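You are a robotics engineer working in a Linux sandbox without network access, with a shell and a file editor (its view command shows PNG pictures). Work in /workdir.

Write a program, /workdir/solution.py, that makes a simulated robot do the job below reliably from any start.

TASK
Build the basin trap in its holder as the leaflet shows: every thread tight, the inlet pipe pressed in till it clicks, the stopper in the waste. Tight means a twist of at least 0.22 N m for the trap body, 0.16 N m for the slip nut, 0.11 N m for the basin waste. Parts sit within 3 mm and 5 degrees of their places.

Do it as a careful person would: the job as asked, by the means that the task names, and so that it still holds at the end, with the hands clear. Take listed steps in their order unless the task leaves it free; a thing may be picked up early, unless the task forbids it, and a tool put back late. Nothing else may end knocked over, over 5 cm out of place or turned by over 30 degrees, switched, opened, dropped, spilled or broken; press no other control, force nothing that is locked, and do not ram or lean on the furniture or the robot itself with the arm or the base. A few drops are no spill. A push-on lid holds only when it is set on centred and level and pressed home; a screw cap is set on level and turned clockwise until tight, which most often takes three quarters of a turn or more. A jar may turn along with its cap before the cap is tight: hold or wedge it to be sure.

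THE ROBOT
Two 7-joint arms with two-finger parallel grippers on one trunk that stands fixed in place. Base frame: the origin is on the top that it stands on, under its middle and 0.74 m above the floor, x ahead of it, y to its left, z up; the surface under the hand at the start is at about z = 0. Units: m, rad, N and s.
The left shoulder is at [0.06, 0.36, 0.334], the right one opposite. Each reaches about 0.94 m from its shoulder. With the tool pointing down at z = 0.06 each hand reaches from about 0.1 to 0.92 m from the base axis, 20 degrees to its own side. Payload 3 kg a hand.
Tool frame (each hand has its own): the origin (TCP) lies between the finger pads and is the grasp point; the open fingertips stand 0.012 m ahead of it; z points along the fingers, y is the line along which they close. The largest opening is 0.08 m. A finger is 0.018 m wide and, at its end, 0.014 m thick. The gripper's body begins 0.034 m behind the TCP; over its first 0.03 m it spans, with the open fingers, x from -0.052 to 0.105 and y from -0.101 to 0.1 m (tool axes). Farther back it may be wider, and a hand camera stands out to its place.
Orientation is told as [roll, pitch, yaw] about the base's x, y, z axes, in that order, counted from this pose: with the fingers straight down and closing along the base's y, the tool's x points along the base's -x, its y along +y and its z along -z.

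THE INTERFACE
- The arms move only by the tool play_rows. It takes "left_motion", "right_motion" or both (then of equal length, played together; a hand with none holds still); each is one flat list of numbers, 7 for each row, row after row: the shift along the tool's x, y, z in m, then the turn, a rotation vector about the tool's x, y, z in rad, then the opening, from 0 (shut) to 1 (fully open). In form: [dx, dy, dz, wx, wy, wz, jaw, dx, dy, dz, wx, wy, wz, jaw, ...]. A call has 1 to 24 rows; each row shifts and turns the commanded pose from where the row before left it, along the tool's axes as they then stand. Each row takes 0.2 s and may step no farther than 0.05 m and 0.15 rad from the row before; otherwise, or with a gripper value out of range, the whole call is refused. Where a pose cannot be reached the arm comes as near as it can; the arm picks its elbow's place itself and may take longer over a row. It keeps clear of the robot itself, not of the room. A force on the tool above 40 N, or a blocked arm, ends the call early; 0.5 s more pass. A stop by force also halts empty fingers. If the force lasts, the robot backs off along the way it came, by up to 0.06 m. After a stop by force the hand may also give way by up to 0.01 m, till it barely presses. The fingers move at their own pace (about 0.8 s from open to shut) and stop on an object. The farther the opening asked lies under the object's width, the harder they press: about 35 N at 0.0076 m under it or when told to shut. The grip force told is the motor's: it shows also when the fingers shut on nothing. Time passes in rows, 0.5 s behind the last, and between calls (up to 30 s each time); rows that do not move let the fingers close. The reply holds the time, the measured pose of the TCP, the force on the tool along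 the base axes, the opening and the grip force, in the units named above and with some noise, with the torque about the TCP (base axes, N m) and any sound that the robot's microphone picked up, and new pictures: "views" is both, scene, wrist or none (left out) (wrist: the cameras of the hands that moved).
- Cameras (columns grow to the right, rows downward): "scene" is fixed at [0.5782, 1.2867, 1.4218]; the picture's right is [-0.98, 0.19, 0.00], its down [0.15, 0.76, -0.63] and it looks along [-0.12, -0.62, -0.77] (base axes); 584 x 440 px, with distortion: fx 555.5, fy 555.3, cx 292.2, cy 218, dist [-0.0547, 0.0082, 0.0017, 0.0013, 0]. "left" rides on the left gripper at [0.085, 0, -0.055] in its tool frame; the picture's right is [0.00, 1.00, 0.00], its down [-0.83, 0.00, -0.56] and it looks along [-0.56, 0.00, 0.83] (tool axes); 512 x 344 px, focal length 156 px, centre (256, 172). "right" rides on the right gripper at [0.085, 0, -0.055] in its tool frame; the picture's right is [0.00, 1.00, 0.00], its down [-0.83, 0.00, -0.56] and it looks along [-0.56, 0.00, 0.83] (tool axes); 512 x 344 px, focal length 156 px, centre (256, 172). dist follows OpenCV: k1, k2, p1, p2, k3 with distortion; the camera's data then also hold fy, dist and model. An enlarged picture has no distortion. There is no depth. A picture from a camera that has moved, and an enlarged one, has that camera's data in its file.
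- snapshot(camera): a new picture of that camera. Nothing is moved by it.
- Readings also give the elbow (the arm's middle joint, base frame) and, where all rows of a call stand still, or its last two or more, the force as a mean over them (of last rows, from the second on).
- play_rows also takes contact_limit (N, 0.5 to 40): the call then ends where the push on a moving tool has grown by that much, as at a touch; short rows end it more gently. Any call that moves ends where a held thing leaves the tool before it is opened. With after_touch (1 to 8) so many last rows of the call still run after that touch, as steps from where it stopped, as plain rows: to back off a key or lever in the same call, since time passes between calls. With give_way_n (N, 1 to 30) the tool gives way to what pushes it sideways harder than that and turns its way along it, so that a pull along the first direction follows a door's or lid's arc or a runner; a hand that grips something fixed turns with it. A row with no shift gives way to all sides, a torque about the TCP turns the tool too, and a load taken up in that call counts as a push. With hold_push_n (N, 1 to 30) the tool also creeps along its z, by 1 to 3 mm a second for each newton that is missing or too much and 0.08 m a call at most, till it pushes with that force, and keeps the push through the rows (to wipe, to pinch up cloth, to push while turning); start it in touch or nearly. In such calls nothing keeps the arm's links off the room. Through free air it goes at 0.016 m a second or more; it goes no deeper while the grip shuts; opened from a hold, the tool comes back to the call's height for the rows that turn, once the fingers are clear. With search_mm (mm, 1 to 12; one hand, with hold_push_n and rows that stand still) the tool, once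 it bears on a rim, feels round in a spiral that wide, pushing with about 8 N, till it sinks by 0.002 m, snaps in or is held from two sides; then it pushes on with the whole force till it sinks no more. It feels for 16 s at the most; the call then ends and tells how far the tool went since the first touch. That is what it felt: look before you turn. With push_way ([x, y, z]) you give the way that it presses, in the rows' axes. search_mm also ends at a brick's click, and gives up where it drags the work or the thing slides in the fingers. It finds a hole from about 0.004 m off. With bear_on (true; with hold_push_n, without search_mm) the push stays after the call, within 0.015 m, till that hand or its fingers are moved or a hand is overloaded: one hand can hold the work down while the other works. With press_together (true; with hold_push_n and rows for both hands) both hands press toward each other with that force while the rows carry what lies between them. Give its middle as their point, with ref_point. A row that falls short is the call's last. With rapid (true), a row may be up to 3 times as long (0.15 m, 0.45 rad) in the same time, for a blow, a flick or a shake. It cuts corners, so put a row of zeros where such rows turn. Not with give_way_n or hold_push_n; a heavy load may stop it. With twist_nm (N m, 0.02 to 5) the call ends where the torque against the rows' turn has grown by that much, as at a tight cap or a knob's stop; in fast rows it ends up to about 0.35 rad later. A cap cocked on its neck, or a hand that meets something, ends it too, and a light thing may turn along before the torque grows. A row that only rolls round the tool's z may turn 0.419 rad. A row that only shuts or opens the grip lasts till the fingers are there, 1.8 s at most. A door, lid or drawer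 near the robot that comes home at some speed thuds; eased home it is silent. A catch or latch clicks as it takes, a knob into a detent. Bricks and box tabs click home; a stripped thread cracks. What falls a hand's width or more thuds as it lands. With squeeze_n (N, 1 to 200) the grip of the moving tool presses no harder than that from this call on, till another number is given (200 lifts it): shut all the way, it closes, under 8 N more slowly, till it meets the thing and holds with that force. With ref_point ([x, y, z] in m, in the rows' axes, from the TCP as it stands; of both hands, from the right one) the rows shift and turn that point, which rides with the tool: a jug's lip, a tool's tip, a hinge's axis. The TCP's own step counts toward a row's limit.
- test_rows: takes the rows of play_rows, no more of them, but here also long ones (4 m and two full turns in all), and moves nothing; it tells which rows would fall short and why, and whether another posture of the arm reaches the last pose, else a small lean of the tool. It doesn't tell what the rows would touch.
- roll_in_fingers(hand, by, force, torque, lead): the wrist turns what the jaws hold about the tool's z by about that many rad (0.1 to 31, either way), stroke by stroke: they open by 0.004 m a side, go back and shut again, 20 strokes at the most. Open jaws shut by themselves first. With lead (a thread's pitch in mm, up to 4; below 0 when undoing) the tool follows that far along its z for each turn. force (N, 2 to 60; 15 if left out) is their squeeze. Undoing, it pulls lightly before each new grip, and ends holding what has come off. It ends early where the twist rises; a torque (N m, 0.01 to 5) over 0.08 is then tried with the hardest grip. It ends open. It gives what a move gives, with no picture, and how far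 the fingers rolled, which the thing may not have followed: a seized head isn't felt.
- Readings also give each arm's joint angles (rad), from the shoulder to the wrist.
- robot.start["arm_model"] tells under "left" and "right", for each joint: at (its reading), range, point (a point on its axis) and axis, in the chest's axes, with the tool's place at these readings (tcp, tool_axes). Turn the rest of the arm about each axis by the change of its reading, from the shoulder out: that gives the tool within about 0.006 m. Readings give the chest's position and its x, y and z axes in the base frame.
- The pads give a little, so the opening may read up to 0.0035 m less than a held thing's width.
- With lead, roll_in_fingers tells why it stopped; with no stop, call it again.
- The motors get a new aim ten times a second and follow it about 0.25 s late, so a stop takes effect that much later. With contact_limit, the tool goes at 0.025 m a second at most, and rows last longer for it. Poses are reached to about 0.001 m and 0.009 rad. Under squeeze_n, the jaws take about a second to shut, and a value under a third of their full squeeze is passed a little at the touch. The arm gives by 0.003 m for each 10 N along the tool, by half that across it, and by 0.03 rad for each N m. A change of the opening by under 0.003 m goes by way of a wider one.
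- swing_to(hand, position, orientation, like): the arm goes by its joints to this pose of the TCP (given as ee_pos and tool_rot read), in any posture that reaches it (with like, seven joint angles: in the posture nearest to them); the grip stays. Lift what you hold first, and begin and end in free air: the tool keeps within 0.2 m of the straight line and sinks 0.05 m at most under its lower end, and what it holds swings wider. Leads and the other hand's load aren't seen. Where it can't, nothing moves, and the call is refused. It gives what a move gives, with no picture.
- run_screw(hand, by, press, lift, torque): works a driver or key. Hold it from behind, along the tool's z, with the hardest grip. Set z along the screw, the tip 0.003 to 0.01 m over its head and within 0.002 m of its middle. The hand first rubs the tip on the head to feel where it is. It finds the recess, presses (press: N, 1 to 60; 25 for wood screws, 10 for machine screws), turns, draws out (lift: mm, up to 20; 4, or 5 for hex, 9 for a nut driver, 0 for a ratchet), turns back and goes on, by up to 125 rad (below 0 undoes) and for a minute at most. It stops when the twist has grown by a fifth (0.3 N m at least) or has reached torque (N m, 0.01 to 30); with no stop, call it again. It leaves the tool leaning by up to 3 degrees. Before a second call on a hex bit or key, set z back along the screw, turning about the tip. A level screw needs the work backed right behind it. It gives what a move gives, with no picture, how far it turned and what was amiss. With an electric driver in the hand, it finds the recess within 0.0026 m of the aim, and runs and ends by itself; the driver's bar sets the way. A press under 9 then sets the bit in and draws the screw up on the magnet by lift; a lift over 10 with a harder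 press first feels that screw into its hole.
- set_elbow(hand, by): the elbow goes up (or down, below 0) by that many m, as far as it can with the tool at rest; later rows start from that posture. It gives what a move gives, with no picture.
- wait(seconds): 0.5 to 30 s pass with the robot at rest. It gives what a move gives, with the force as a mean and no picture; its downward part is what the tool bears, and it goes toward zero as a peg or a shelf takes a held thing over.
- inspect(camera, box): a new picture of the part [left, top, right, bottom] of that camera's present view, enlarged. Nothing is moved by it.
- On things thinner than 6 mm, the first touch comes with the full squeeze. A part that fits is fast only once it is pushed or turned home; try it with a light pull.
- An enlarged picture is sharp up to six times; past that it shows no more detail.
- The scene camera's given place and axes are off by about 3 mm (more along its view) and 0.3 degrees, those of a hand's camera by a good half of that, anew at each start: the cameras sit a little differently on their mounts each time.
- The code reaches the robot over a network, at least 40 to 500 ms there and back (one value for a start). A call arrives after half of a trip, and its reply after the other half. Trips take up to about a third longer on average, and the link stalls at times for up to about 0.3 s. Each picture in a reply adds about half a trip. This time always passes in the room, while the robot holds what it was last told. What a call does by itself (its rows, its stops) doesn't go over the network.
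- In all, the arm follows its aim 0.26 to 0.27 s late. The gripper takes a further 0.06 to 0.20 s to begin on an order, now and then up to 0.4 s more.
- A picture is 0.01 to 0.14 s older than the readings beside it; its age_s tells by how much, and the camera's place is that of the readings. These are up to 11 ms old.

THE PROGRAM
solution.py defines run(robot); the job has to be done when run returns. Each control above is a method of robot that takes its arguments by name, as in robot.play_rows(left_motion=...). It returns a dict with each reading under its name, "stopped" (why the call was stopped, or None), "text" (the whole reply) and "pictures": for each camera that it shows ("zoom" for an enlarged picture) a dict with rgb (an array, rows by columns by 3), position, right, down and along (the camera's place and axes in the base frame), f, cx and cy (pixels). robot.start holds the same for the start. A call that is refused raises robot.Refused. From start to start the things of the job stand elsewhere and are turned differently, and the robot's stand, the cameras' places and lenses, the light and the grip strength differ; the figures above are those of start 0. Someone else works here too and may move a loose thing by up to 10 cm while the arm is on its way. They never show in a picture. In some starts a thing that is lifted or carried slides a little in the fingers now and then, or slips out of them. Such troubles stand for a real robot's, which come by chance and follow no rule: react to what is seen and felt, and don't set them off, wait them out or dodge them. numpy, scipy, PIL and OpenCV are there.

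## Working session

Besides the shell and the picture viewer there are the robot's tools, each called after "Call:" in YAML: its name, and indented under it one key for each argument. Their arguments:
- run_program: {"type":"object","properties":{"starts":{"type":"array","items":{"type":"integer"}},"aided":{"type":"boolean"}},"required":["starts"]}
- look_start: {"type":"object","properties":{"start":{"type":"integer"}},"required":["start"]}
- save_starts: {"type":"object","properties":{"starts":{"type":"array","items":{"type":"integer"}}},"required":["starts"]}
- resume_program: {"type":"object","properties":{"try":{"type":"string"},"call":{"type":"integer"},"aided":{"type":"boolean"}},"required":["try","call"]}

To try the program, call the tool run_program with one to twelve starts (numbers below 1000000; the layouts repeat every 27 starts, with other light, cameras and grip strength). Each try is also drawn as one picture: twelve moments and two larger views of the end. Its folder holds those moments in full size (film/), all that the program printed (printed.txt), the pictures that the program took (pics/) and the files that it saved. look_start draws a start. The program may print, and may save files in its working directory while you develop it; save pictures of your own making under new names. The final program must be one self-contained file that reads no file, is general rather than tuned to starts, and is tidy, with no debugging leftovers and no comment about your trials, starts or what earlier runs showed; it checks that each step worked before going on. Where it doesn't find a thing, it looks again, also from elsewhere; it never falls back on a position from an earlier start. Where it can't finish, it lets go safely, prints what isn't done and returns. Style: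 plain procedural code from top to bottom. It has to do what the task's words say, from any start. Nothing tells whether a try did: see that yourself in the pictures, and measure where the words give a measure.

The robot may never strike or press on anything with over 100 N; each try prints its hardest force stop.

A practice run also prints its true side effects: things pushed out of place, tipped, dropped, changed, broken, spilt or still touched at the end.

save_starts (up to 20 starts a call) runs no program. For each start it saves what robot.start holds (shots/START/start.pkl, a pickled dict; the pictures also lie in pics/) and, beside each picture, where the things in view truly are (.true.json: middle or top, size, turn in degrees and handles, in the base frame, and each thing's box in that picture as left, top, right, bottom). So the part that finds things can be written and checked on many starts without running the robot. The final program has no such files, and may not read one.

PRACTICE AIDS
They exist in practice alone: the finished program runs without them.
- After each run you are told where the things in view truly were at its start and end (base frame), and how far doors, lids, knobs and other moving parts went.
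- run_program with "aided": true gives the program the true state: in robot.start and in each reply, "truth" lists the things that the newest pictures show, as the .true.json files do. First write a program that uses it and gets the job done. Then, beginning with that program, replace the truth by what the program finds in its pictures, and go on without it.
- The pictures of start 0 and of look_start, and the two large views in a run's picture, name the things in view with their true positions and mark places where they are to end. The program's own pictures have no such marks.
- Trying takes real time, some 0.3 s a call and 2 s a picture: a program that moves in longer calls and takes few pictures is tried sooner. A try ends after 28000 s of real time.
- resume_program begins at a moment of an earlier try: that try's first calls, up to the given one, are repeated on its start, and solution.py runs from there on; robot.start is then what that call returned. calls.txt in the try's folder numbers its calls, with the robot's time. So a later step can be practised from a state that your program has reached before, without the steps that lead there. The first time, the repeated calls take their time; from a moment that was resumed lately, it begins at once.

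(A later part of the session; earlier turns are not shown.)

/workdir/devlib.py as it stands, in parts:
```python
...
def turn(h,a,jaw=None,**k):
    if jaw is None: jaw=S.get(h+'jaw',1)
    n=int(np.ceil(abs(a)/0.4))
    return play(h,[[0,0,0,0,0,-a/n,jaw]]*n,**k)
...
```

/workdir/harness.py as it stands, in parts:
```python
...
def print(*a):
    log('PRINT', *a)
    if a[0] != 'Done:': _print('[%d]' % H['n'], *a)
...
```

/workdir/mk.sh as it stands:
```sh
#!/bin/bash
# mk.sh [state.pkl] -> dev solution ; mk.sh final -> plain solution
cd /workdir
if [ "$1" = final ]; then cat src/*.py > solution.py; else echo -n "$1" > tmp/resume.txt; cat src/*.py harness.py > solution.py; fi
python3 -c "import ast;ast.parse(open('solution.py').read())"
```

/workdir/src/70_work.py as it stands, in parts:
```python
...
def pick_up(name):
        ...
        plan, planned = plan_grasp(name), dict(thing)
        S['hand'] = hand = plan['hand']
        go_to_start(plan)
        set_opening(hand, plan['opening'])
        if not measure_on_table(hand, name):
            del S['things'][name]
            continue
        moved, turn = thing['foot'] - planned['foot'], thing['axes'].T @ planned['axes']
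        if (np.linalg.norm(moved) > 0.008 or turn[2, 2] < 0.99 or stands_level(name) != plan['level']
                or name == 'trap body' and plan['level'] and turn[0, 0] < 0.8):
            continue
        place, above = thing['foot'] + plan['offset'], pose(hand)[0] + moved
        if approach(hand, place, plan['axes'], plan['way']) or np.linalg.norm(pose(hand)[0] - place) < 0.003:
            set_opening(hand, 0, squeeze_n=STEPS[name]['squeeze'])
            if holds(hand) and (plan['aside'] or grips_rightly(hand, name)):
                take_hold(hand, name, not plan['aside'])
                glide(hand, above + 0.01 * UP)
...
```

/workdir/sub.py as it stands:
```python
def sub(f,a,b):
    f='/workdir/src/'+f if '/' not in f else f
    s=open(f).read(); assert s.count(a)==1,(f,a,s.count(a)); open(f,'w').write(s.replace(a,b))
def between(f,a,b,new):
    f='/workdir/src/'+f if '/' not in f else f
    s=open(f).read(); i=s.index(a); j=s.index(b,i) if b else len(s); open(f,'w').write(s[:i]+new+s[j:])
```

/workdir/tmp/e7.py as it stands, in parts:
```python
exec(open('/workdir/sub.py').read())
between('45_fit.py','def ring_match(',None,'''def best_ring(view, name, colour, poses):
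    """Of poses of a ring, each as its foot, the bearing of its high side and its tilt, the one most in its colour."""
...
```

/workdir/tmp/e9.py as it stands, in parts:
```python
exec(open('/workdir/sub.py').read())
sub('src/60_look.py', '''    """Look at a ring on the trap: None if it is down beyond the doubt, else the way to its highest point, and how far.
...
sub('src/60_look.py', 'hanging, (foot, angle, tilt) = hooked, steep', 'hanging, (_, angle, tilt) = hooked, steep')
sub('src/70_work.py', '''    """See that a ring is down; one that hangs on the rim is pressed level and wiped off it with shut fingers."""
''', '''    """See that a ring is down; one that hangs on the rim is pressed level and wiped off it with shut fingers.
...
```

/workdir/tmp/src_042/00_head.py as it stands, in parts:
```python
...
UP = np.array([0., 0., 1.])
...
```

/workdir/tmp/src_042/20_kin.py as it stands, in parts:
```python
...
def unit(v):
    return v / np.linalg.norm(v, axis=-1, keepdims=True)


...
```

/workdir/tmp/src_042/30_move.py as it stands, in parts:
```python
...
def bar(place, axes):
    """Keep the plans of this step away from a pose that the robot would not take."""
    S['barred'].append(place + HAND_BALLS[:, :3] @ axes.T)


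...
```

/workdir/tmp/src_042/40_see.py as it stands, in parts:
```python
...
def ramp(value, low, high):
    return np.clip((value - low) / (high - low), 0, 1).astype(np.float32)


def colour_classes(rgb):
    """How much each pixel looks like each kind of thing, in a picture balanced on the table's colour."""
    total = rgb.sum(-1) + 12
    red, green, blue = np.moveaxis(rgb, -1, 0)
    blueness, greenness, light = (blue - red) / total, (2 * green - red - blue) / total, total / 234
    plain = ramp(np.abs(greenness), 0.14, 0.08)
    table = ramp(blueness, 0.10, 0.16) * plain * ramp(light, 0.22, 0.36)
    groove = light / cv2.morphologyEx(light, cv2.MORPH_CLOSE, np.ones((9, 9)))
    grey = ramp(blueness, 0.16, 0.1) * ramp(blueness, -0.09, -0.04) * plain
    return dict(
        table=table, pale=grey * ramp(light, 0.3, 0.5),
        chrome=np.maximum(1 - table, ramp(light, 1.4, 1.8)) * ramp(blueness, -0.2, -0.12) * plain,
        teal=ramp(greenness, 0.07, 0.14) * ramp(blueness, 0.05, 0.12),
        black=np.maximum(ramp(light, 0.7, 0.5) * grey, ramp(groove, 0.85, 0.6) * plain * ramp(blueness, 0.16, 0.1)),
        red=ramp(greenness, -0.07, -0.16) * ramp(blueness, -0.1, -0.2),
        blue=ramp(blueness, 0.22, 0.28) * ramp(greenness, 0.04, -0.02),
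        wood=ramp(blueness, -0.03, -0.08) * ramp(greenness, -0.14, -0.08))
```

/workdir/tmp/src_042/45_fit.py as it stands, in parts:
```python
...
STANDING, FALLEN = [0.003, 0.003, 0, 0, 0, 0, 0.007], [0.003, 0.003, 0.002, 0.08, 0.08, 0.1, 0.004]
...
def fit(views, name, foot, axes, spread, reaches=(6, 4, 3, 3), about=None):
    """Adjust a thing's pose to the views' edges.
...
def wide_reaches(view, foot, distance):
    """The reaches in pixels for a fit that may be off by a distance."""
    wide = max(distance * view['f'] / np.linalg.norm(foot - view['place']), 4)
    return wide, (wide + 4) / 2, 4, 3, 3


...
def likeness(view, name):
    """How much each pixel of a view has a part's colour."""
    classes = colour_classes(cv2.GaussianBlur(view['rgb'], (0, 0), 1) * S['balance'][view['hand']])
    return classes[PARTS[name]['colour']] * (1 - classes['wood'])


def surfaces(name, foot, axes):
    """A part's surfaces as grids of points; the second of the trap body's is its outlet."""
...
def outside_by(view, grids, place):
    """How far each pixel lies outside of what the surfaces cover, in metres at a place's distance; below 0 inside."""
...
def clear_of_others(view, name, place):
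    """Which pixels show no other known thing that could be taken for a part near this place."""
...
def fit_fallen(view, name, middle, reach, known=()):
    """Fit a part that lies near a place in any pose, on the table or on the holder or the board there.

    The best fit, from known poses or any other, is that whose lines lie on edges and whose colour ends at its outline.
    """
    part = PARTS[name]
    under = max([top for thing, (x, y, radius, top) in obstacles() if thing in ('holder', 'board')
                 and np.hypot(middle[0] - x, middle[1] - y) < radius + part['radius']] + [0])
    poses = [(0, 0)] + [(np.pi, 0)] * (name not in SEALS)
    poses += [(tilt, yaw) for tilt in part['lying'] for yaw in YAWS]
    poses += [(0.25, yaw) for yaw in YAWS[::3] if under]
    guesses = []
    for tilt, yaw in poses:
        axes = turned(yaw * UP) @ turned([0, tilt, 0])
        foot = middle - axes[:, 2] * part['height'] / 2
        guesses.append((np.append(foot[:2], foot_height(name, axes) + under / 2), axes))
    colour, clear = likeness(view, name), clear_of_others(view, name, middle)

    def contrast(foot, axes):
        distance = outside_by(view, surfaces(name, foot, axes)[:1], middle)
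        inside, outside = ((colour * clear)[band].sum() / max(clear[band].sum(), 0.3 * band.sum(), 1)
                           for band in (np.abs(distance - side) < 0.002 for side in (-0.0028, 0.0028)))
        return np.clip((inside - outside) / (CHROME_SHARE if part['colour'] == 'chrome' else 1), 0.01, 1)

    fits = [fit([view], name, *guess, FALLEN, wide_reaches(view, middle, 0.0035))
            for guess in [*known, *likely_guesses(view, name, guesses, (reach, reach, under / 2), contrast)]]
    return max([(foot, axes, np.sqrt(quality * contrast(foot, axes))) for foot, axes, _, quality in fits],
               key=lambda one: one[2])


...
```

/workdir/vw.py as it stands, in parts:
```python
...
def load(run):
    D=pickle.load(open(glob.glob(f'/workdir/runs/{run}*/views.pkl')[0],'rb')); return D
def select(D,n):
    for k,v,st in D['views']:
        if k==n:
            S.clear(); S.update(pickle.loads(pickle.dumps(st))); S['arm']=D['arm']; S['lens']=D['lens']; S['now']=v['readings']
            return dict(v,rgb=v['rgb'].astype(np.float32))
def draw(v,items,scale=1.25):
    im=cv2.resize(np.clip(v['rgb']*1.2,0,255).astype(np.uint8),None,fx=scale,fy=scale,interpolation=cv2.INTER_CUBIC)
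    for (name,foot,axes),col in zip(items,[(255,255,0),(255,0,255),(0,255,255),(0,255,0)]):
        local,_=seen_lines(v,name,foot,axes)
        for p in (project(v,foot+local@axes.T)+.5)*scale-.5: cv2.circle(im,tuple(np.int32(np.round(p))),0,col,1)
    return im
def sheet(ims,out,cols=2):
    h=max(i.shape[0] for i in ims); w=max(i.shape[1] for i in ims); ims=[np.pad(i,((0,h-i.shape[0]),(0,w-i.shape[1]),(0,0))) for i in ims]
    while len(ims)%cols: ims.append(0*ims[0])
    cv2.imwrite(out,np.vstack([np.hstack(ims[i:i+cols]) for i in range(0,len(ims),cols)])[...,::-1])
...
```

Call:
resume_program:
  try: "041_start29"
  call: 206
  aided: true

```text
start 29: the program ran to its end; ended at 3082 s after 697 calls; force stops 0; side effects: none; picture: runs/043_start29/film.png
truly, at the start (base frame, m): trap cup middle [0.419, 0.173, 0.026], turned 87.0 degrees; hair catcher middle [0.482, 0.261, 0.026], turned -72.0 degrees; cup seal middle [0.441, 0.442, 0.02], turned -137.0 degrees; dip pipe middle [0.188, -0.152, 0.055], turned -128.0 degrees; neck seal middle [0.387, 0.39, 0.021], turned -137.0 degrees; waste washer middle [0.336, 0.342, 0.02], turned -137.0 degrees; waste stopper middle [0.383, 0.018, 0.014], turned -104.0 degrees; trap body middle [0.69, 0.285, 0.037], turned -121.0 degrees; slip nut middle [0.201, 0.17, 0.012], turned -109.0 degrees; inlet pipe middle [0.081, 0.208, 0.024], turned -18.0 degrees; basin waste middle [0.238, 0.019, 0.019], turned 123.0 degrees; trap leaflet middle [0.583, -0.05, 0.133], turned -122.0 degrees; seal board middle [0.39, 0.394, 0.009], turned -137.0 degrees
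truly, at the end (base frame, m): trap cup middle [0.311, 0.114, 0.036], turned 105.0 degrees; cup seal middle [0.312, 0.113, 0.052], turned 169.0 degrees; dip pipe middle [0.312, 0.114, 0.095], turned -134.0 degrees; waste washer middle [0.312, 0.114, 0.171], turned -107.0 degrees; waste stopper middle [0.383, 0.018, 0.014], turned -104.0 degrees; trap body middle [0.302, 0.104, 0.091], turned -136.0 degrees; slip nut middle [0.311, 0.114, 0.13], turned -159.0 degrees; inlet pipe middle [0.312, 0.114, 0.158], turned -91.0 degrees; basin waste middle [0.266, 0.016, 0.025], turned 111.0 degrees; trap leaflet middle [0.583, -0.05, 0.133], turned -122.0 degrees; seal board middle [0.39, 0.394, 0.009], turned -137.0 degrees
[344] Trying again: the basin waste slipped from the fingers
[411] Trying again: the basin waste cannot be gripped
[458] Trying again: the basin waste cannot be gripped
[510] Trying again: the basin waste cannot be gripped
[563] Trying again: the basin waste cannot be gripped
[611] Trying again: the basin waste cannot be gripped
[657] Trying again: the basin waste cannot be gripped
[708] Trying again: the basin waste cannot be gripped
[757] Trying again: the basin waste cannot be gripped
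[808] Trying again: the basin waste cannot be gripped
[859] Trying again: the basin waste cannot be gripped
[902] Trying again: the basin waste cannot be gripped
Traceback (most recent call last):
  File "solution.py", line 2109, in run
    for n in names[first:]: build_in(n); print('Done:', n)
                            ~~~~~~~~^^^
  File "solution.py", line 2086, in g
    log('==', fname, *a); save(fname + '_' + (a[-1] if a else '')); return f(*a)
                                                                           ~^^^^
  File "solution.py", line 1964, in build_in
    raise Trouble('the %s could not be built in' % name)
<run_path>.Trouble: the basin waste could not be built in

calls 903 time 3082.3
```

```bash
cd /workdir && cut -c1-230 runs/043_start29/log.txt | sed -n '1,26p'; grep -n "build_in basin" runs/043_start29/log.txt
```

```text
== build_in neck seal
== secure left neck seal
207 t=424.3 play_rows l  x1 d=[ -0.8  -0.2 -26.8] w=0.00 jaw=0.050 -> [0.314  0.1161 0.1869] op=0.0497 F=[-0.2, 0.5, -0.7]   
208 t=425.2 play_rows l  x1 d=[ 2.8 -1.3 -2.8] w=-0.00 jaw=0.050 -> [0.3119 0.1138 0.1893] op=0.0497 F=[0.7, -0.2, 0.0]   
209 t=-1.0 inspect l {'box': [202, 148, 313, 223]}  pic#1   
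   ring [-0.866 -0.5    0.   ] 0.82
210 t=433.9 play_rows l {'squeeze_n': 10} x2 d=[0. 0. 0.] w=0.00 jaw=0.000 -> [0.3117 0.1131 0.1893] op=0.0000 F=[0.2, 0.4, 0.2]   
211 t=435.4 swing_to l   -> [0.3002 0.1064 0.1897] op=0.0000 F=[1.0, 0.4, -0.4]   
212 t=436.6 wait l {'seconds': 0.5}  -> [0.3003 0.1065 0.1897] op=0.0000 F=[-0.1, -0.4, 0.1]   
213 t=437.7 play_rows l  x2 d=[-34.    0.2  -0. ] w=0.00 jaw=0.000 -> [0.3298 0.1244 0.189 ] op=0.0000 F=[0.5, 0.3, -0.1]   
214 t=439.3 play_rows l {'contact_limit': 3} x1 d=[-0.   0.  20.4] w=0.00 jaw=0.000 -> [0.3281 0.1255 0.1675] op=0.0000 F=[0.4, -1.5, 0.6]   
215 t=441.8 play_rows l {'contact_limit': 5} x9 d=[34.  -0.1  0. ] w=0.00 jaw=0.000 -> [0.2999 0.1079 0.1693] op=0.0000 F=[-0.9, 0.3, -0.4]   
216 t=442.7 play_rows l {'contact_limit': 3} x1 d=[ 0.5 -1.2 -1.3] w=-0.00 jaw=0.000 -> [0.3    0.1064 0.1714] op=0.0000 F=[0.6, 0.3, -0.2]   
217 t=444.6 play_rows l {'hold_push_n': 2} x6 d=[0. 0. 0.] w=0.00 jaw=0.000 -> [0.3    0.1065 0.1681] op=0.0000 F=[-0.1, -0.5, 0.3]   
218 t=447.4 play_rows l {'hold_push_n': 2} x10 d=[7. 0. 0.] w=0.00 jaw=0.000 -> [0.2941 0.1028 0.1644] op=0.0000 F=[-0.1, 0.4, -0.1]   
219 t=448.3 play_rows l  x1 d=[ -0.   -0.1 -25.2] w=0.00 jaw=0.000 -> [0.2935 0.1012 0.1894] op=0.0000 F=[0.4, 0.4, -0.4]   
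220 t=450.2 play_rows l  x2 d=[0. 0. 0.] w=0.00 jaw=0.060 -> [0.2936 0.1011 0.1897] op=0.0604 F=[0.9, 0.4, -0.4]   
221 t=451.1 play_rows l  x1 d=[-22.3   1.4   0.1] w=0.00 jaw=0.060 -> [0.3113 0.1138 0.1879] op=0.0604 F=[-0.5, 0.4, 0.4]   
222 t=-1.0 inspect l {'box': [201, 150, 312, 225]}  pic#2   
   ring None None
PRINT Done: neck seal
== build_in slip nut
   grasp slip nut right cost=1.43 angles [ 0.      0.     -0.7854] q [ 1.67  0.63 -0.32  2.16  0.47  0.41  1.77]
223 t=456.3 swing_to l   -> [0.4235 0.2652 0.2352] op=0.0604 F=[-0.1, 0.1, -0.2]   
224 t=458.2 swing_to l   -> [0.4384 0.462  0.2863] op=0.0604 F=[-0.2, 0.1, 0.5]   
225 t=460.1 swing_to l   -> [0.344  0.6419 0.3413] op=0.0604 F=[-0.3, 0.7, -0.5]   
169:== build_in basin waste
```

```bash
cd /workdir && awk '/== build_in basin/{f=1} f' runs/043_start29/log.txt | cut -c1-260 | sed -n '1,110p'
```

```text
== build_in basin waste
   grasp basin waste right cost=3.60 angles [ 0.      0.     -1.5708] q [ 0.65  0.38  0.37  2.58 -0.59  0.24 -3.15]
332 t=722.1 swing_to r   -> [0.2671 0.0011 0.3773] op=0.0519 F=[0.0, -0.5, -0.6]   
333 t=723.8 swing_to r   -> [ 0.1252 -0.0499  0.2106] op=0.0519 F=[0.4, -0.4, 0.0]   
334 t=725.5 swing_to r   -> [ 0.2064 -0.0133  0.1428] op=0.0519 F=[0.4, -0.6, 0.0]   
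335 t=727.2 swing_to r   -> [0.2405 0.0245 0.0869] op=0.0519 F=[0.2, 0.2, 0.2]   
336 t=728.4 wait r {'seconds': 0.5}  -> [0.2405 0.0246 0.0871] op=0.0519 F=[0.1, -1.2, 0.1]   
337 t=729.9 play_rows r  x2 d=[0. 0. 0.] w=0.00 jaw=0.080 -> [0.2405 0.0245 0.087 ] op=0.0802 F=[-0.7, 0.1, 0.3]   
338 t=-1.0 inspect r {'box': [188, 126, 321, 216]}  pic#15   
   fit basin waste q=0.82 foot [0.2371 0.0184 0.    ] moved [0.2 0.1 0. ] tilt=0.000 err_mm=[-0.9 -0.6  0. ] 
339 t=733.4 play_rows r {'contact_limit': 6} x2 d=[-6.  -3.4 31. ] w=0.00 jaw=0.080 -> [0.2392 0.0192 0.0562] op=0.0802 F=[0.6, 0.4, -0.6]   
340 t=734.7 play_rows r {'contact_limit': 6} x1 d=[-0.9 -2.1 13.2] w=-0.00 jaw=0.080 -> [0.2358 0.017  0.0444] op=0.0802 F=[0.7, 0.3, 0.5]   
341 t=735.7 play_rows r {'contact_limit': 6} x1 d=[1.3 1.3 8.4] w=-0.00 jaw=0.080 -> [0.2373 0.018  0.0348] op=0.0802 F=[0.1, -0.9, 0.4]   
342 t=737.6 play_rows r {'squeeze_n': 30} x2 d=[0. 0. 0.] w=0.00 jaw=0.000 -> [0.2376 0.0172 0.0343] op=0.0576 F=[-0.8, -0.4, 1.0]   
343 t=739.0 play_rows r  x3 d=[  2.3  -0.5 -62.7] w=0.00 jaw=0.000 -> [0.236  0.0216 0.0973] op=0.0576 F=[0.5, -1.0, -0.2]   
== put_on right basin waste
344 t=747.5 swing_to SLIP basin waste [0.2359, 0.0214, 0.0966] None
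PRINT Trying again: the basin waste slipped from the fingers
345 t=749.5 play_rows r  x2 d=[0. 0. 0.] w=0.00 jaw=0.080 -> [0.2359 0.0214 0.0967] op=0.0800 F=[0.1, 0.2, -0.1]   
346 t=757.0 swing_to r   -> [0.2266 0.0042 0.1645] op=0.0800 F=[0.0, 0.3, -0.6]   
347 t=758.6 swing_to r   -> [ 0.174  -0.0206  0.264 ] op=0.0800 F=[-0.1, -0.2, -0.1]   
348 t=760.1 swing_to r   -> [ 0.0968 -0.0768  0.3737] op=0.0800 F=[-0.9, 1.1, 0.9]   
349 t=762.4 swing_to r   -> [ 0.1594 -0.0187  0.3428] op=0.0800 F=[-0.3, 0.3, 0.0]   
350 t=764.7 swing_to r   -> [0.2351 0.0227 0.3299] op=0.0800 F=[0.2, -0.8, -0.1]   
351 t=766.0 wait r {'seconds': 0.5}  -> [0.2351 0.0227 0.3297] op=0.0800 F=[0.6, 0.0, 0.8]   
352 t=-1.0 snapshot r   pic#16   
353 t=-1.0 inspect r {'box': [144, 18, 366, 167]}  pic#17   
354 t=-1.0 inspect r {'box': [202, 65, 298, 129]}  pic#18   
   fallen basin waste q=0.83 mid [0.2654 0.0155 0.0242] axis [0.96 0.04 0.29] TRUE {'centre': [0.266, 0.016, 0.025], 'size': [0.058, 0.058, 0.037], 'yaw': 111.0, 'tilt': 73, 'foot_top_z': [-0.02, 0.069]}
   grasp basin waste left cost=18.35 angles [ 0.    -0.5    1.614] q [ 1.08  0.45  0.01  2.36 -0.29  0.81 -3.33]
355 t=793.1 swing_to r   -> [ 0.3689 -0.1807  0.4633] op=0.0800 F=[0.0, 0.3, -0.3]   
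356 t=794.9 swing_to r   -> [ 0.2986 -0.3838  0.5706] op=0.0800 F=[0.7, -0.3, -0.6]   
357 t=796.1 wait l {'seconds': 0.5}  -> [-0.4073  0.582   0.3458] op=0.0604 F=[-0.2, -0.4, -0.3]   
358 t=799.7 swing_to l   -> [-0.19    0.8137  0.3435] op=0.0604 F=[-0.1, 0.0, 0.6]   
359 t=801.8 swing_to l   -> [0.1229 0.8759 0.3412] op=0.0604 F=[-0.4, 1.1, 0.1]   
360 t=804.4 swing_to l   -> [0.4121 0.7428 0.3398] op=0.0604 F=[-0.7, 0.6, 0.9]   
361 t=806.4 swing_to l   -> [0.5712 0.4616 0.3386] op=0.0604 F=[0.7, -0.8, 0.7]   
362 t=808.8 swing_to l   -> [0.5484 0.251  0.2535] op=0.0604 F=[0.5, 0.6, -1.0]   
363 t=810.7 swing_to l   -> [0.4333 0.083  0.1745] op=0.0604 F=[-0.4, 0.3, -0.6]   
364 t=813.1 swing_to l   -> [ 0.2668 -0.0046  0.1044] op=0.0604 F=[-0.9, 0.1, -0.4]   
365 t=814.2 wait l {'seconds': 0.5}  -> [ 0.2668 -0.0047  0.1044] op=0.0604 F=[0.0, -0.3, -0.8]   
366 t=815.8 play_rows l  x2 d=[0. 0. 0.] w=0.00 jaw=0.080 -> [ 0.2668 -0.0047  0.1044] op=0.0800 F=[0.0, -0.4, -0.2]   
367 t=-1.0 inspect l {'box': [159, 67, 371, 210]}  pic#19   
   fallen basin waste q=0.64 mid [0.2745 0.0163 0.0311] axis [-0.03 -0.95  0.32] TRUE {'centre': [0.266, 0.016, 0.025], 'size': [0.058, 0.058, 0.037], 'yaw': 111.0, 'tilt': 73, 'foot_top_z': [-0.02, 0.069]}
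   grasp basin waste left cost=3.68 angles [ 0.      0.8    -1.6015] q [ 1.36  0.6  -0.2   2.11 -0.22  1.19 -0.28]
368 t=830.7 swing_to l   -> [ 0.2273 -0.0561  0.1605] op=0.0800 F=[-0.1, 0.3, 0.8]   
369 t=833.1 swing_to l   -> [ 0.249  -0.0431  0.131 ] op=0.0800 F=[-0.2, 0.0, -0.2]   
370 t=835.5 swing_to l   -> [ 0.273  -0.0277  0.1086] op=0.0800 F=[-0.3, 0.5, 0.0]   
371 t=836.7 wait l {'seconds': 0.5}  -> [ 0.273  -0.0276  0.1085] op=0.0800 F=[-0.6, -0.1, 0.3]   
372 t=837.8 play_rows l  x2 d=[0. 0. 0.] w=0.00 jaw=0.080 -> [ 0.273  -0.0276  0.1085] op=0.0800 F=[0.2, -0.4, -0.4]   
373 t=-1.0 inspect l {'box': [197, 129, 317, 210]}  pic#20   
   fallen basin waste q=0.86 mid [0.2667 0.0147 0.0246] axis [0.95 0.04 0.3 ] TRUE {'centre': [0.266, 0.016, 0.025], 'size': [0.058, 0.058, 0.037], 'yaw': 111.0, 'tilt': 73, 'foot_top_z': [-0.02, 0.069]}
   grasp basin waste left cost=18.04 angles [ 0.    -0.5    1.615] q [ 1.11  0.45 -0.01  2.36 -0.27  0.81 -3.34]
374 t=862.3 swing_to l   -> [ 0.2545 -0.0817  0.1403] op=0.0800 F=[0.0, 0.7, 0.7]   
375 t=864.3 swing_to l   -> [ 0.2313 -0.1328  0.1887] op=0.0800 F=[-0.2, -0.5, 0.1]   
376 t=866.2 swing_to l   -> [ 0.2545 -0.0716  0.143 ] op=0.0800 F=[-0.5, -0.5, 0.6]   
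377 t=868.2 swing_to l   -> [ 0.2684 -0.0054  0.105 ] op=0.0800 F=[0.5, 0.3, -0.3]   
378 t=869.4 wait l {'seconds': 0.5}  -> [ 0.2684 -0.0055  0.1051] op=0.0800 F=[1.3, -0.6, 0.5]   
379 t=870.5 play_rows l  x2 d=[0. 0. 0.] w=0.00 jaw=0.080 -> [ 0.2684 -0.0055  0.1051] op=0.0800 F=[0.0, -0.1, -0.2]   
380 t=-1.0 inspect l {'box': [159, 67, 371, 209]}  pic#21   
   fallen basin waste q=0.67 mid [0.277  0.0159 0.0295] axis [-0.46 -0.83  0.31] TRUE {'centre': [0.266, 0.016, 0.025], 'size': [0.058, 0.058, 0.037], 'yaw': 111.0, 'tilt': 73, 'foot_top_z': [-0.02, 0.069]}
   grasp basin waste left cost=3.80 angles [ 0.      0.8    -2.0801] q [ 1.62  0.56 -0.36  2.27 -0.45  0.98 -0.45]
381 t=884.5 swing_to r   -> [ 0.2319 -0.4087  0.5451] op=0.0800 F=[0.7, 0.4, -0.2]   
382 t=886.2 swing_to r   -> [ 0.1955 -0.5156  0.5261] op=0.0800 F=[0.3, 0.1, 0.1]   
383 t=887.8 swing_to r   -> [ 0.0973 -0.5895  0.5044] op=0.0800 F=[-0.5, 0.4, 0.6]   
384 t=889.6 swing_to r   -> [-0.0374 -0.597   0.4822] op=0.0800 F=[-0.4, 0.9, -0.3]   
385 t=891.3 swing_to r   -> [-0.1632 -0.5262  0.4598] op=0.0800 F=[-0.3, 0.4, -0.1]   
386 t=892.5 wait l {'seconds': 0.5}  -> [ 0.2684 -0.0055  0.1051] op=0.0800 F=[-0.6, 0.2, 0.2]   
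387 t=895.1 swing_to l   -> [0.3617 0.0845 0.2462] op=0.0800 F=[0.0, -1.3, 0.3]   
388 t=896.6 swing_to l   -> [0.3258 0.0691 0.2211] op=0.0800 F=[0.9, -0.2, -0.6]   
389 t=898.9 swing_to l   -> [0.2696 0.0632 0.207 ] op=0.0800 F=[-1.0, 0.5, -0.4]   
390 t=901.6 swing_to l   -> [ 0.2556 -0.0224  0.1066] op=0.0800 F=[-0.4, 0.3, 0.1]   
391 t=902.8 wait l {'seconds': 0.5}  -> [ 0.2556 -0.0224  0.1067] op=0.0800 F=[0.5, 0.5, 0.3]   
392 t=904.0 play_rows l  x2 d=[0. 0. 0.] w=0.00 jaw=0.080 -> [ 0.2556 -0.0224  0.1067] op=0.0800 F=[0.1, -0.2, 0.4]   
393 t=-1.0 inspect l {'box': [197, 130, 317, 210]}  pic#22   
   fallen basin waste q=0.87 mid [0.2661 0.0149 0.0244] axis [0.95 0.04 0.3 ] TRUE {'centre': [0.266, 0.016, 0.025], 'size': [0.058, 0.058, 0.037], 'yaw': 111.0, 'tilt': 73, 'foot_top_z': [-0.02, 0.069]}
   grasp basin waste left cost=18.11 angles [-0.     -0.5     1.6175] q [ 1.16  0.45 -0.06  2.36 -0.24  0.81 -3.36]
394 t=929.9 swing_to l   -> [ 0.3841 -0.0262  0.1724] op=0.0800 F=[0.6, 0.3, -0.1]   
395 t=932.5 swing_to l   -> [0.5322 0.0382 0.277 ] op=0.0800 F=[0.1, 0.2, 0.1]   
396 t=934.3 swing_to l   -> [ 0.2671 -0.005   0.1052] op=0.0800 F=[0.4, 0.4, -0.1]   
397 t=935.5 wait l {'seconds': 0.5}  -> [ 0.2674 -0.0055  0.1052] op=0.0800 F=[0.0, -0.2, 0.7]   
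398 t=936.6 play_rows l  x2 d=[0. 0. 0.] w=0.00 jaw=0.080 -> [ 0.2674 -0.0055  0.1052] op=0.0800 F=[0.1, -0.3, -0.1]   
399 t=-1.0 inspect l {'box': [159, 67, 371, 209]}  pic#23   
   fallen basin waste q=0.67 mid [0.2765 0.0137 0.0324] axis [-0.47 -0.84  0.27] TRUE {'centre': [0.266, 0.016, 0.025], 'size': [0.058, 0.058, 0.037], 'yaw': 111.0, 'tilt': 73, 'foot_top_z': [-0.02, 0.069]}
   grasp basin waste left cost=3.71 angles [ 0.      0.8    -2.0847] q [ 1.53  0.54 -0.27  2.26 -0.51  1.01 -0.41]
400 t=951.0 swing_to l   -> [0.4006 0.0099 0.1892] op=0.0800 F=[-1.0, 0.5, -0.6]   
401 t=953.8 swing_to l   -> [0.5165 0.0743 0.289 ] op=0.0800 F=[0.2, -0.2, -1.2]   
402 t=956.4 swing_to l   -> [ 0.2541 -0.0253  0.1089] op=0.0800 F=[1.0, 0.0, 0.9]   
403 t=957.6 wait l {'seconds': 0.5}  -> [ 0.2543 -0.0254  0.1091] op=0.0800 F=[0.1, -0.1, 0.5]   
404 t=958.7 play_rows l  x2 d=[0. 0. 0.] w=0.00 jaw=0.080 -> [ 0.2543 -0.0254  0.1091] op=0.0800 F=[0.5, -1.1, -0.2]   
405 t=-1.0 inspect l {'box': [199, 129, 315, 207]}  pic#24   
   fallen basin waste q=0.86 mid [0.266  0.0146 0.0243] axis [0.95 0.04 0.3 ] TRUE {'centre': [0.266, 0.016, 0.025], 'size': [0.058, 0.058, 0.037], 'yaw': 111.0, 'tilt': 73, 'foot_top_z': [-0.02, 0.069]}
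   grasp basin waste left cost=18.06 angles [ 0.     -0.5     1.6164] q [ 1.13  0.45 -0.03  2.36 -0.26  0.81 -3.35]
406 t=985.3 swing_to l   -> [ 0.2864 -0.0399  0.1405] op=0.0800 F=[-0.1, -0.2, 0.2]   
407 t=987.6 swing_to l   -> [ 0.328  -0.048   0.1852] op=0.0800 F=[-0.5, -1.2, 0.0]   
408 t=989.7 swing_to l   -> [ 0.2671 -0.0059  0.1043] op=0.0800 F=[0.3, -0.1, 0.2]   
409 t=990.9 wait l {'seconds': 0.5}  -> [ 0.267  -0.0062  0.1046] op=0.0800 F=[-0.9, -0.2, 0.5]   
410 t=992.1 play_rows l  x2 d=[0. 0. 0.] w=0.00 jaw=0.080 -> [ 0.2669 -0.0062  0.1046] op=0.0800 F=[0.6, -0.2, 0.4]   
411 t=-1.0 inspect l {'box': [158, 67, 371, 210]}  pic#25   
   fallen basin waste q=0.68 mid [0.2771 0.0161 0.0295] axis [-0.46 -0.83  0.31] TRUE {'centre': [0.266, 0.016, 0.025], 'size': [0.058, 0.058, 0.037], 'yaw': 111.0, 'tilt': 73, 'foot_top_z': [-0.02, 0.069]}
PRINT Trying again: the basin waste cannot be gripped
412 t=1002.3 play_rows l  x2 d=[0. 0. 0.] w=0.00 jaw=0.080 -> [ 0.2669 -0.0062  0.1046] op=0.0800 F=[-0.1, 0.7, -0.5]   
413 t=1004.6 swing_to l   -> [ 0.2687 -0.0084  0.2279] op=0.0800 F=[-0.1, 0.0, 0.3]   
414 t=1006.5 swing_to l   -> [0.2481 0.0135 0.3299] op=0.0800 F=[0.8, 0.5, 0.5]   
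415 t=1007.7 wait l {'seconds': 0.5}  -> [0.2482 0.0134 0.3299] op=0.0800 F=[-0.6, -0.5, -0.5]   
416 t=-1.0 snapshot l   pic#26   
417 t=-1.0 inspect l {'box': [142, 12, 370, 165]}  pic#27   
418 t=-1.0 inspect l {'box': [206, 66, 301, 130]}  pic#28   
   fallen basin waste q=0.77 mid [0.2669 0.0158 0.0247] axis [0.95 0.05 0.3 ] TRUE {'centre': [0.266, 0.016, 0.025], 'size': [0.058, 0.058, 0.037], 'yaw': 111.0, 'tilt': 73, 'foot_top_z': [-0.02, 0.069]}
   grasp basin waste left cost=18.21 angles [ 0.     -0.5     1.6186] q [ 0.99  0.45  0.09  2.36 -0.34  0.83 -3.29]
```

```bash
cd /workdir && cat > tmp/v43.py <<'EOF'
import sys; sys.argv=['x']
exec(open('/workdir/vw.py').read().split("if __name__")[0])
D=load('043_start29'); ims=[]
axis=unit(np.array([0.955,0.04,0.295])); mid=np.array([0.2661,0.015,0.0244])
axes=Rot.align_vectors([axis],[UP])[0].as_matrix(); foot=mid-axis*0.0185
for n in (354,367,373,380):
    v=select(D,n); name='basin waste'
    f=fit([v],name,foot,axes,FALLEN,wide_reaches(v,mid,0.0035))
    b=fit_fallen(v,name,mid,0.02,[(foot,axes)])
    colour,clear=likeness(v,name),clear_of_others(v,name,mid)
    def contrast(foot,axes):
        distance = outside_by(v, surfaces(name, foot, axes)[:1], mid)
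        return [((colour * clear)[band].sum() / max(clear[band].sum(), 0.3 * band.sum(), 1)) for band in (np.abs(distance - side) < 0.002 for side in (-0.0028, 0.0028))]
    print(n,'true-start',f[0]+f[1][:,2]*.0185,f[1][:,2],f[3],contrast(*f[:2]),'best',b[1][:,2],b[2],contrast(*b[:2]))
    ims.append(draw(v,[(name,f[0],f[1]),(name,b[0],b[1])],1.3))
sheet(ims,'/workdir/tmp/a.png')
EOF
python3 tmp/v43.py
```

```text
354 true-start [0.2654 0.0155 0.0237] [0.9553 0.0426 0.2926] 0.75512934 [np.float64(0.46866309600064404), np.float64(0.00042346898670514677)] best [0.9552 0.0412 0.2932] 0.8454747851985475 [np.float64(0.4729353070098507), np.float64(0.0006953047815655545)]
367 true-start [0.267  0.0152 0.0247] [0.9538 0.0368 0.2983] 0.63525707 [np.float64(0.5143262688488415), np.float64(0.2676859932809972)] best [-0.6799 -0.6668  0.3052] 0.6120639065991504 [np.float64(0.6444620836846543), np.float64(0.061504837154418)]
373 true-start [0.2668 0.0147 0.0243] [0.9536 0.0436 0.2977] 0.7430405 [np.float64(0.5966827785863668), np.float64(0.021748057525952994)] best [0.9537 0.0425 0.2977] 0.8688678098975715 [np.float64(0.5964471726190477), np.float64(0.021820351859543376)]
380 true-start [0.2668 0.0155 0.0245] [0.9539 0.0344 0.2982] 0.66985965 [np.float64(0.49815978007684986), np.float64(0.2438352734375)] best [-0.6819 -0.6688  0.2963] 0.6374968940060816 [np.float64(0.6160479736328125), np.float64(0.05802132419704162)]
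```

View /workdir/tmp/a.png

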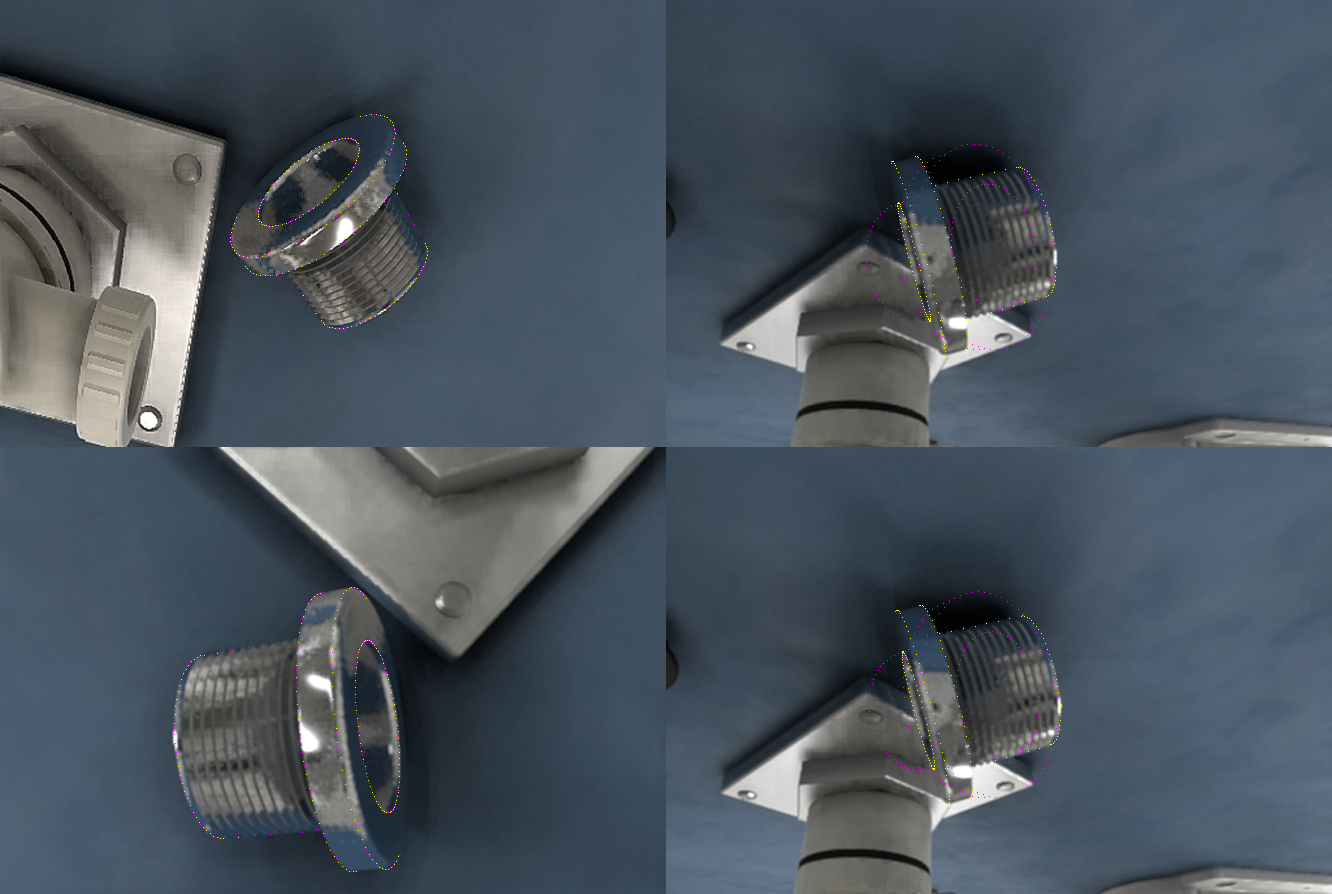

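```bash
cd /workdir && cat tmp/sil2.py; cat rep.sh; ls runs | tr '\n' ' '
```

```text
s=open('/workdir/vw.py').read(); exec(s[:s.index("if __name__")])
import re,time
ims=[]
for run in sys.argv[1:]:
    D=load(run); last=None
    for line in open(f'/workdir/runs/{run}/log.txt'):
        m=re.match(r'(\d+) t=.* inspect',line)
        if m: last=int(m[1])
        m=re.match(r"\s+fallen (.*) q=(\S+) mid \[(.*?)\] axis \[(.*?)\] TRUE (.*)",line)
        if m and float(m[2])>0.55 or m and last==433:
            v=select(D,last); name=m[1]; mid=np.array(m[3].split(),float); T=eval(m[5]); S['things'].pop(name,0)
            t0=time.time(); foot,axes,q=fit_fallen(v,name,mid,0.02); ok=np.linalg.norm(mid-T['centre'])<0.02
            print(last,name,m[2],'q %.2f tilt %.0f'%(q,np.degrees(np.arccos(axes[2,2]))),'TRUE %s'%T['tilt'] if ok else '', '%.1f'%(time.time()-t0))
            im=draw(v,[],1.0); d=outside_by(v,surfaces(name,foot,axes)[:1],mid); im[cv2.morphologyEx(np.uint8(d<0),cv2.MORPH_GRADIENT,np.ones((2,2)))>0]=(255,255,0); im[~clear_of_others(v,name,mid)]//=np.array([1,2,1],np.uint8)
            cv2.putText(im,'%d %.2f'%(last,q),(4,24),0,.9,(255,255,0),2); ims.append(cv2.resize(im,None,fx=.45,fy=.45,interpolation=cv2.INTER_AREA))
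sheet(ims[:30],'/workdir/tmp/a.png',6)
#!/bin/bash
# rep.sh RUNPREFIX : notable lines of the logs
for d in /workdir/runs/$1*; do echo "=== $d"; grep -nE 'PRINT (Try|Stop|Lett)|SLIP|SHORT|REFUSED|NOT found|search_mm|crack|thud|Traceback|setdown|fallen|ring \[|force on the tool (exc|above)|blocked' $d/log.txt | cut -c1-${2:-170}; done
002_start0 003_start6 004_start6 005_start9 006_start10 007_start0 007_start1 007_start12 007_start15 007_start17 007_start6 008_start9 009_start9 010_start9 011_start9 012_start9 013_start9 014_start9 015_start9 016_start9 017_start9 018_start9 019_start9 020_start9 021_start9 022_start9 023_start9 024_start9 025_start9 026_start9 027_start9 028_start9 029_start9 030_start9 031_start9 032_start9 033_start1 034_start0 034_start12 034_start17 034_start6 035_start6 036_start6 037_start15 037_start17 037_start6 037_start7 038_start1 038_start2 039_start1 039_start2 040_start3 040_start4 041_start29 041_start32 041_start35 041_start37 042_start29 043_start29 
```

```bash
cd /workdir && python3 tmp/sil2.py 041_start32 037_start17 2>&1 | tail -20 > tmp/before.txt; python3 - <<'EOF'
exec(open('/workdir/sub.py').read())
sub('40_see.py', '''        chrome=np.maximum(1 - table, ramp(light, 1.4, 1.8)) * ramp(blueness, -0.2, -0.12) * plain,
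''', '''        chrome=np.maximum(1 - table, ramp(light, 1.4, 1.8)) * ramp(blueness, -0.2, -0.12) * lit * plain,
''')
sub('40_see.py', '''    plain = ramp(np.abs(greenness), 0.14, 0.08)
''', '''    plain, lit = ramp(np.abs(greenness), 0.14, 0.08), ramp(light, 0.3, 0.5)
''')
sub('40_see.py', 'pale=grey * ramp(light, 0.3, 0.5),', 'pale=grey * lit,')
EOF
python3 tmp/v43.py; cat tmp/before.txt
```

```text
354 true-start [0.2654 0.0155 0.0237] [0.9553 0.0426 0.2926] 0.75512934 [np.float64(0.46866309600064404), np.float64(8.68697574538215e-05)] best [0.9552 0.0412 0.2932] 0.8459744897616863 [np.float64(0.4729353070098507), np.float64(0.00013691977844571706)]
367 true-start [0.267  0.0152 0.0247] [0.9538 0.0368 0.2983] 0.63525707 [np.float64(0.5129318209245127), np.float64(0.008550622933890827)] best [0.9537 0.0318 0.299 ] 0.8230416810569311 [np.float64(0.5231464543991541), np.float64(0.014426362378367787)]
373 true-start [0.2668 0.0147 0.0243] [0.9536 0.0436 0.2977] 0.7430405 [np.float64(0.5966806258655042), np.float64(0.0013141640198182543)] best [0.9537 0.0425 0.2977] 0.8688678098975715 [np.float64(0.5964449686865267), np.float64(0.001248076180007405)]
380 true-start [0.2668 0.0155 0.0245] [0.9539 0.0344 0.2982] 0.66985965 [np.float64(0.4978163272607227), np.float64(0.0099929296875)] best [0.9547 0.0264 0.2965] 0.8234874500274932 [np.float64(0.5276437226359804), np.float64(0.020813018093276823)]
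63 trap cup 0.80 q 0.81 tilt 62 TRUE 62 2.7
68 trap cup 0.84 q 0.84 tilt 63 TRUE 62 2.8
91 trap cup 0.92 q 0.92 tilt 0 TRUE 0 2.7
```

```bash
cd /workdir && python3 - <<'EOF'
exec(open('/workdir/sub.py').read())
sub('45_fit.py', '''    The best fit, from known poses or any other, is that whose lines lie on edges and whose colour ends at its outline.
''', '''    The best fit is that whose lines lie on edges and whose colour ends at its outline; known poses have a start.
''')
sub('45_fit.py', '''    return max([(foot, axes, np.sqrt(quality * contrast(foot, axes))) for foot, axes, _, quality in fits],
               key=lambda one: one[2])
''', '''    merits = np.array([np.sqrt(quality * contrast(foot, axes)) for foot, axes, _, quality in fits])
    best = np.argmax(merits + 0.06 * (np.arange(len(fits)) < len(known)))
    return *fits[best][:2], merits[best]
''')
sub('70_work.py', '''        if (np.linalg.norm(moved) > 0.008 or turn[2, 2] < 0.99''', '''        if turn[2, 2] < 0.8:
            bar(planned['foot'] + plan['offset'], plan['axes'])
        if (np.linalg.norm(moved) > 0.008 or turn[2, 2] < 0.99''')
EOF
ls -t tmp/*.py | head -40; ls runs/043_start29/*.pkl | tail -5; cat mock.py | head -70
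```

```text
tmp/v43.py
tmp/e9.py
tmp/e8.py
tmp/rings.py
tmp/e7.py
tmp/h.py
tmp/e6.py
tmp/alt.py
tmp/final_040.py
tmp/m.py
tmp/e5.py
tmp/e4.py
tmp/e3.py
tmp/sil3.py
tmp/e2.py
tmp/sil2.py
tmp/e1.py
tmp/sil.py
tmp/s.py
tmp/exp_old.py
tmp/fall2.py
tmp/e12.py
tmp/e11.py
tmp/e10.py
tmp/fall.py
tmp/all.py
tmp/t.py
tmp/st3.py
tmp/d4.py
tmp/d3.py
tmp/d2.py
tmp/st2.py
tmp/st.py
tmp/d1.py
tmp/dbg.py
tmp/t1.py
tmp/t2.py
tmp/f4.py
tmp/f1.py
tmp/f6.py
runs/043_start29/state_316_put_on_waste_washer.pkl
runs/043_start29/state_328_secure_waste_washer.pkl
runs/043_start29/state_331_build_in_basin_waste.pkl
runs/043_start29/state_343_put_on_basin_waste.pkl
runs/043_start29/views.pkl
import os,sys,pickle,json,time,traceback
np.set_printoptions(suppress=True,precision=3,linewidth=200)
def truth_of(n):
    d={}
    for c in ('scene','left','right'):
        for o in json.load(open(f'/workdir/shots/{n}/pics/000_{c}.true.json'))['things']: d[o['name']]=o
    return d
HOLD=json.load(open('/workdir/tmp/holders_all.json'))
class Mock:
    class Refused(Exception): pass
    def __init__(s,n):
        s.start=pickle.load(open(f'/workdir/shots/{n}/start.pkl','rb')); s.r={k:v for k,v in s.start.items() if k not in('pictures','arm_model')}; s.t=0; s.rolled=0; s.name=None; s.notes=[]
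    def setq(s,h,q):
        p,R=forward(h,q)[:2]; s.r[h+'_joint angles']=list(q); s.r[h+'_ee_pos']=list(p[0]); s.r[h+'_tool_rot']=list(tool_angles(R[0]))
    def reply(s,**k): return {**s.r,'stopped':None,'time':s.t,'heard':'snap','text':'',**k}
    def wait(s,seconds): s.t+=seconds; return s.reply()
    def set_elbow(s,**k): return s.reply()
    def swing_to(s,hand,position,orientation,like):
        s.t+=0.8+np.abs(np.array(like)-s.r[hand+'_joint angles'])[:6].max()*2.7; s.setq(hand,np.array(like)); return s.reply()
    def roll_in_fingers(s,hand,by,**k):
        s.t+=by*3.5; s.rolled+=by; s.r[hand+'_opening']=0.07
        return s.reply(**{'fingers rolled':by},stopped='torque asked' if s.rolled>12 and s.name!='basin waste' else None)
    def play_rows(s,left_motion=None,right_motion=None,**k):
        for h,m in (('left',left_motion),('right',right_motion)):
            if m is None: continue
            m=np.reshape(m,(-1,7)); assert len(m)<=24; q=np.array(s.r[h+'_joint angles']); p,R=(a[0] for a in forward(h,q)[:2]); s.t+=0.6+0.2*len(m)
            if 'hold_push_n' in k and S['held'] and S['held'] not in SEALS and np.linalg.norm(p[:2]-S['holder'][:2])<.03: p=p+UP*(STEPS[s.name]['rest']-held_pose(h)['foot'][2])
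            for r in m:
                assert np.linalg.norm(r[:3])<=.05 and np.linalg.norm(r[3:6])<=.15,r
                p=p+R@r[:3]; R=R@turned(r[3:6]); q,ok=inverse(h,p,R,q,margin=0.01); q=q[0]
                if not ok[0]: s.notes.append(f'{s.name}: short {h}')
                g=clearance(h,q,s.r[h+'_opening'],(),S['built']+[s.name,'holder','board']+['outlet']*(s.name=='trap body'))[0] if S['table'] is not None else 1
                if g<(-0.002 if s.name!='basin waste' else -0.025): s.notes.append(f'{s.name}: gap {h} {g:.3f}')
            s.setq(h,q); s.r[h+'_opening']=m[-1,6]*.08 if m[-1,6] else (.0315 if abs(R[2,2])<.2 else STEPS[s.name]['width'])
        return s.reply(stopped='torque grew' if 'twist_nm' in k else None)
def survey():
    call('play_rows', **{hand + '_motion': [0, 0, (pose(hand)[0][2] - 0.44) / 6, 0, 0, 0, 1] * 6 for hand in HANDS})
    for hand,(place,yaw) in SURVEY_POSES.items(): glide(hand,np.array(place),tool_axes(yaw),stride=.045)
    T=truth_of(N); S['holder']=np.array(HOLD[str(N)]); b=T.get('seal board') or dict(centre=(np.array(T['cup seal']['centre'])*.48+np.array(T['waste washer']['centre'])*.52),yaw=np.degrees(bearing(np.array(T['waste washer']['centre'])-T['cup seal']['centre']))); S['board']=np.array([*b['centre'][:2],np.radians(b['yaw'])]); L=T['trap leaflet']
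    c=np.array([*L['centre'][:2],0]); ex=heading(np.radians(L['yaw'])); ey=np.cross(UP,ex); nn=unit(-ey*0.265+UP*0.125)
    S['solids']['leaflet']=np.array([[*ex,ex@c+.21],[*-ex,-ex@c+.21],[*ey,ey@c+.1],[*UP,.265],[*nn,nn@(c-ey*.0965)]])
    sides=heading(S['holder'][2]-np.pi/2+np.arange(4)*np.pi/2); S['table']=np.column_stack([sides,sides[:,:2]@S['holder'][:2]+[.49,.65,.41,.6]]); S['solids']['wall']=-S['table'][:1]
    S['things']={k:dict(foot=np.array([*t['centre'][:2],t['foot_top_z'][0]])-(k=='trap body')*0.0135*heading(np.radians(t['yaw'])),axes=turned(UP*np.radians(t['yaw']))) for k,t in T.items() if k in PARTS}
    for k in STEPS:
        if k not in S['things']: S['things'][k]=dict(foot=np.array([.3,.6-.1*len(S['things'])%3*.1,0]),axes=np.eye(3)); M.notes.append('no truth '+k)
def close_up(*a): return None
def fit(views,name,foot,axes,*a): return foot,axes,np.zeros(6),.8
def fit_or_seek(view,name,guesses,*a,**k): return *guesses[0],np.zeros(6),.8
def fit_fallen(view,name,middle,reach,known): return (*known[0],.8)
def seek(views,name,foot,*a): return foot,.8
def seen_lines(*a): return np.zeros((99,3)),None
def best_turn(*a): return .8
def ring_high_side(*a): return None
def measure_on_trap(hand,name): t=S['things'][name]; t['foot']=np.append(t['foot'][:2],STEPS[name]['seat']); t['axes']=turned(UP*bearing(S['table'][3])); return 0
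_b=build_in; _g=plan_grasp; _s=plan_steadying
def build_in(name): M.name=name; M.rolled=0; _b(name)
def plan_grasp(name):
    p=_g(name); M.line+=f" {p['hand'][0]}{p['cost']:.1f}"+('L%d'%round(10*np.arccos(-p['axes'][2,2])) if p['axes'][2,2]>-.99 else ''); return p
def plan_steadying():
    p=_s(); M.line+=f" [{p['side']['hand'][0]}{p['side']['index']*15} {p['cost']:.1f}]"; return p
FALL=os.environ.get('F'); _po=put_on; _sd=plan_set_down
def plan_set_down(hand):
    p=_sd(hand); M.line+=f"/t{np.degrees(p['tilt']):.0f}c{p['cost']:.0f}"; return p
def put_on(hand,name):
    if FALL and name not in M.dropped:
        M.dropped.add(name); R=np.random.default_rng(N*20+len(M.dropped)); here=held_pose(hand)['foot']; del S['things'][name]; S['held']=None; S['load'][hand]=(); let_go(hand,.08)
        t=(PARTS[name]['lying'] or [0])[R.integers(max(len(PARTS[name]['lying']),1))] if R.random()<.8 or name in SEALS else np.pi
        if name in('trap body','dip pipe') and t<3: t=min(PARTS[name]['lying'])
        for _ in range(200):
            mid=here*[1,1,0]+R.normal(size=3)*[.05,.05,0]
```

```bash
cd /workdir && ./mk.sh runs/043_start29/state_343_put_on_basin_waste.pkl; grep -n "^1[23][0-9]\b" runs/043_start29/calls.txt | head -0; tail -2 runs/043_start29/calls.txt | cut -c1-200; sed -n '340,346p' runs/043_start29/calls.txt | cut -c1-160
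```

```text
902 3074.1 s inspect
903 3082.3 s play_rows
340 734.7 s play_rows
341 735.7 s play_rows
342 737.6 s play_rows
343 739.0 s play_rows
344 747.5 s swing_to
345 749.5 s play_rows
346 757.0 s swing_to
```

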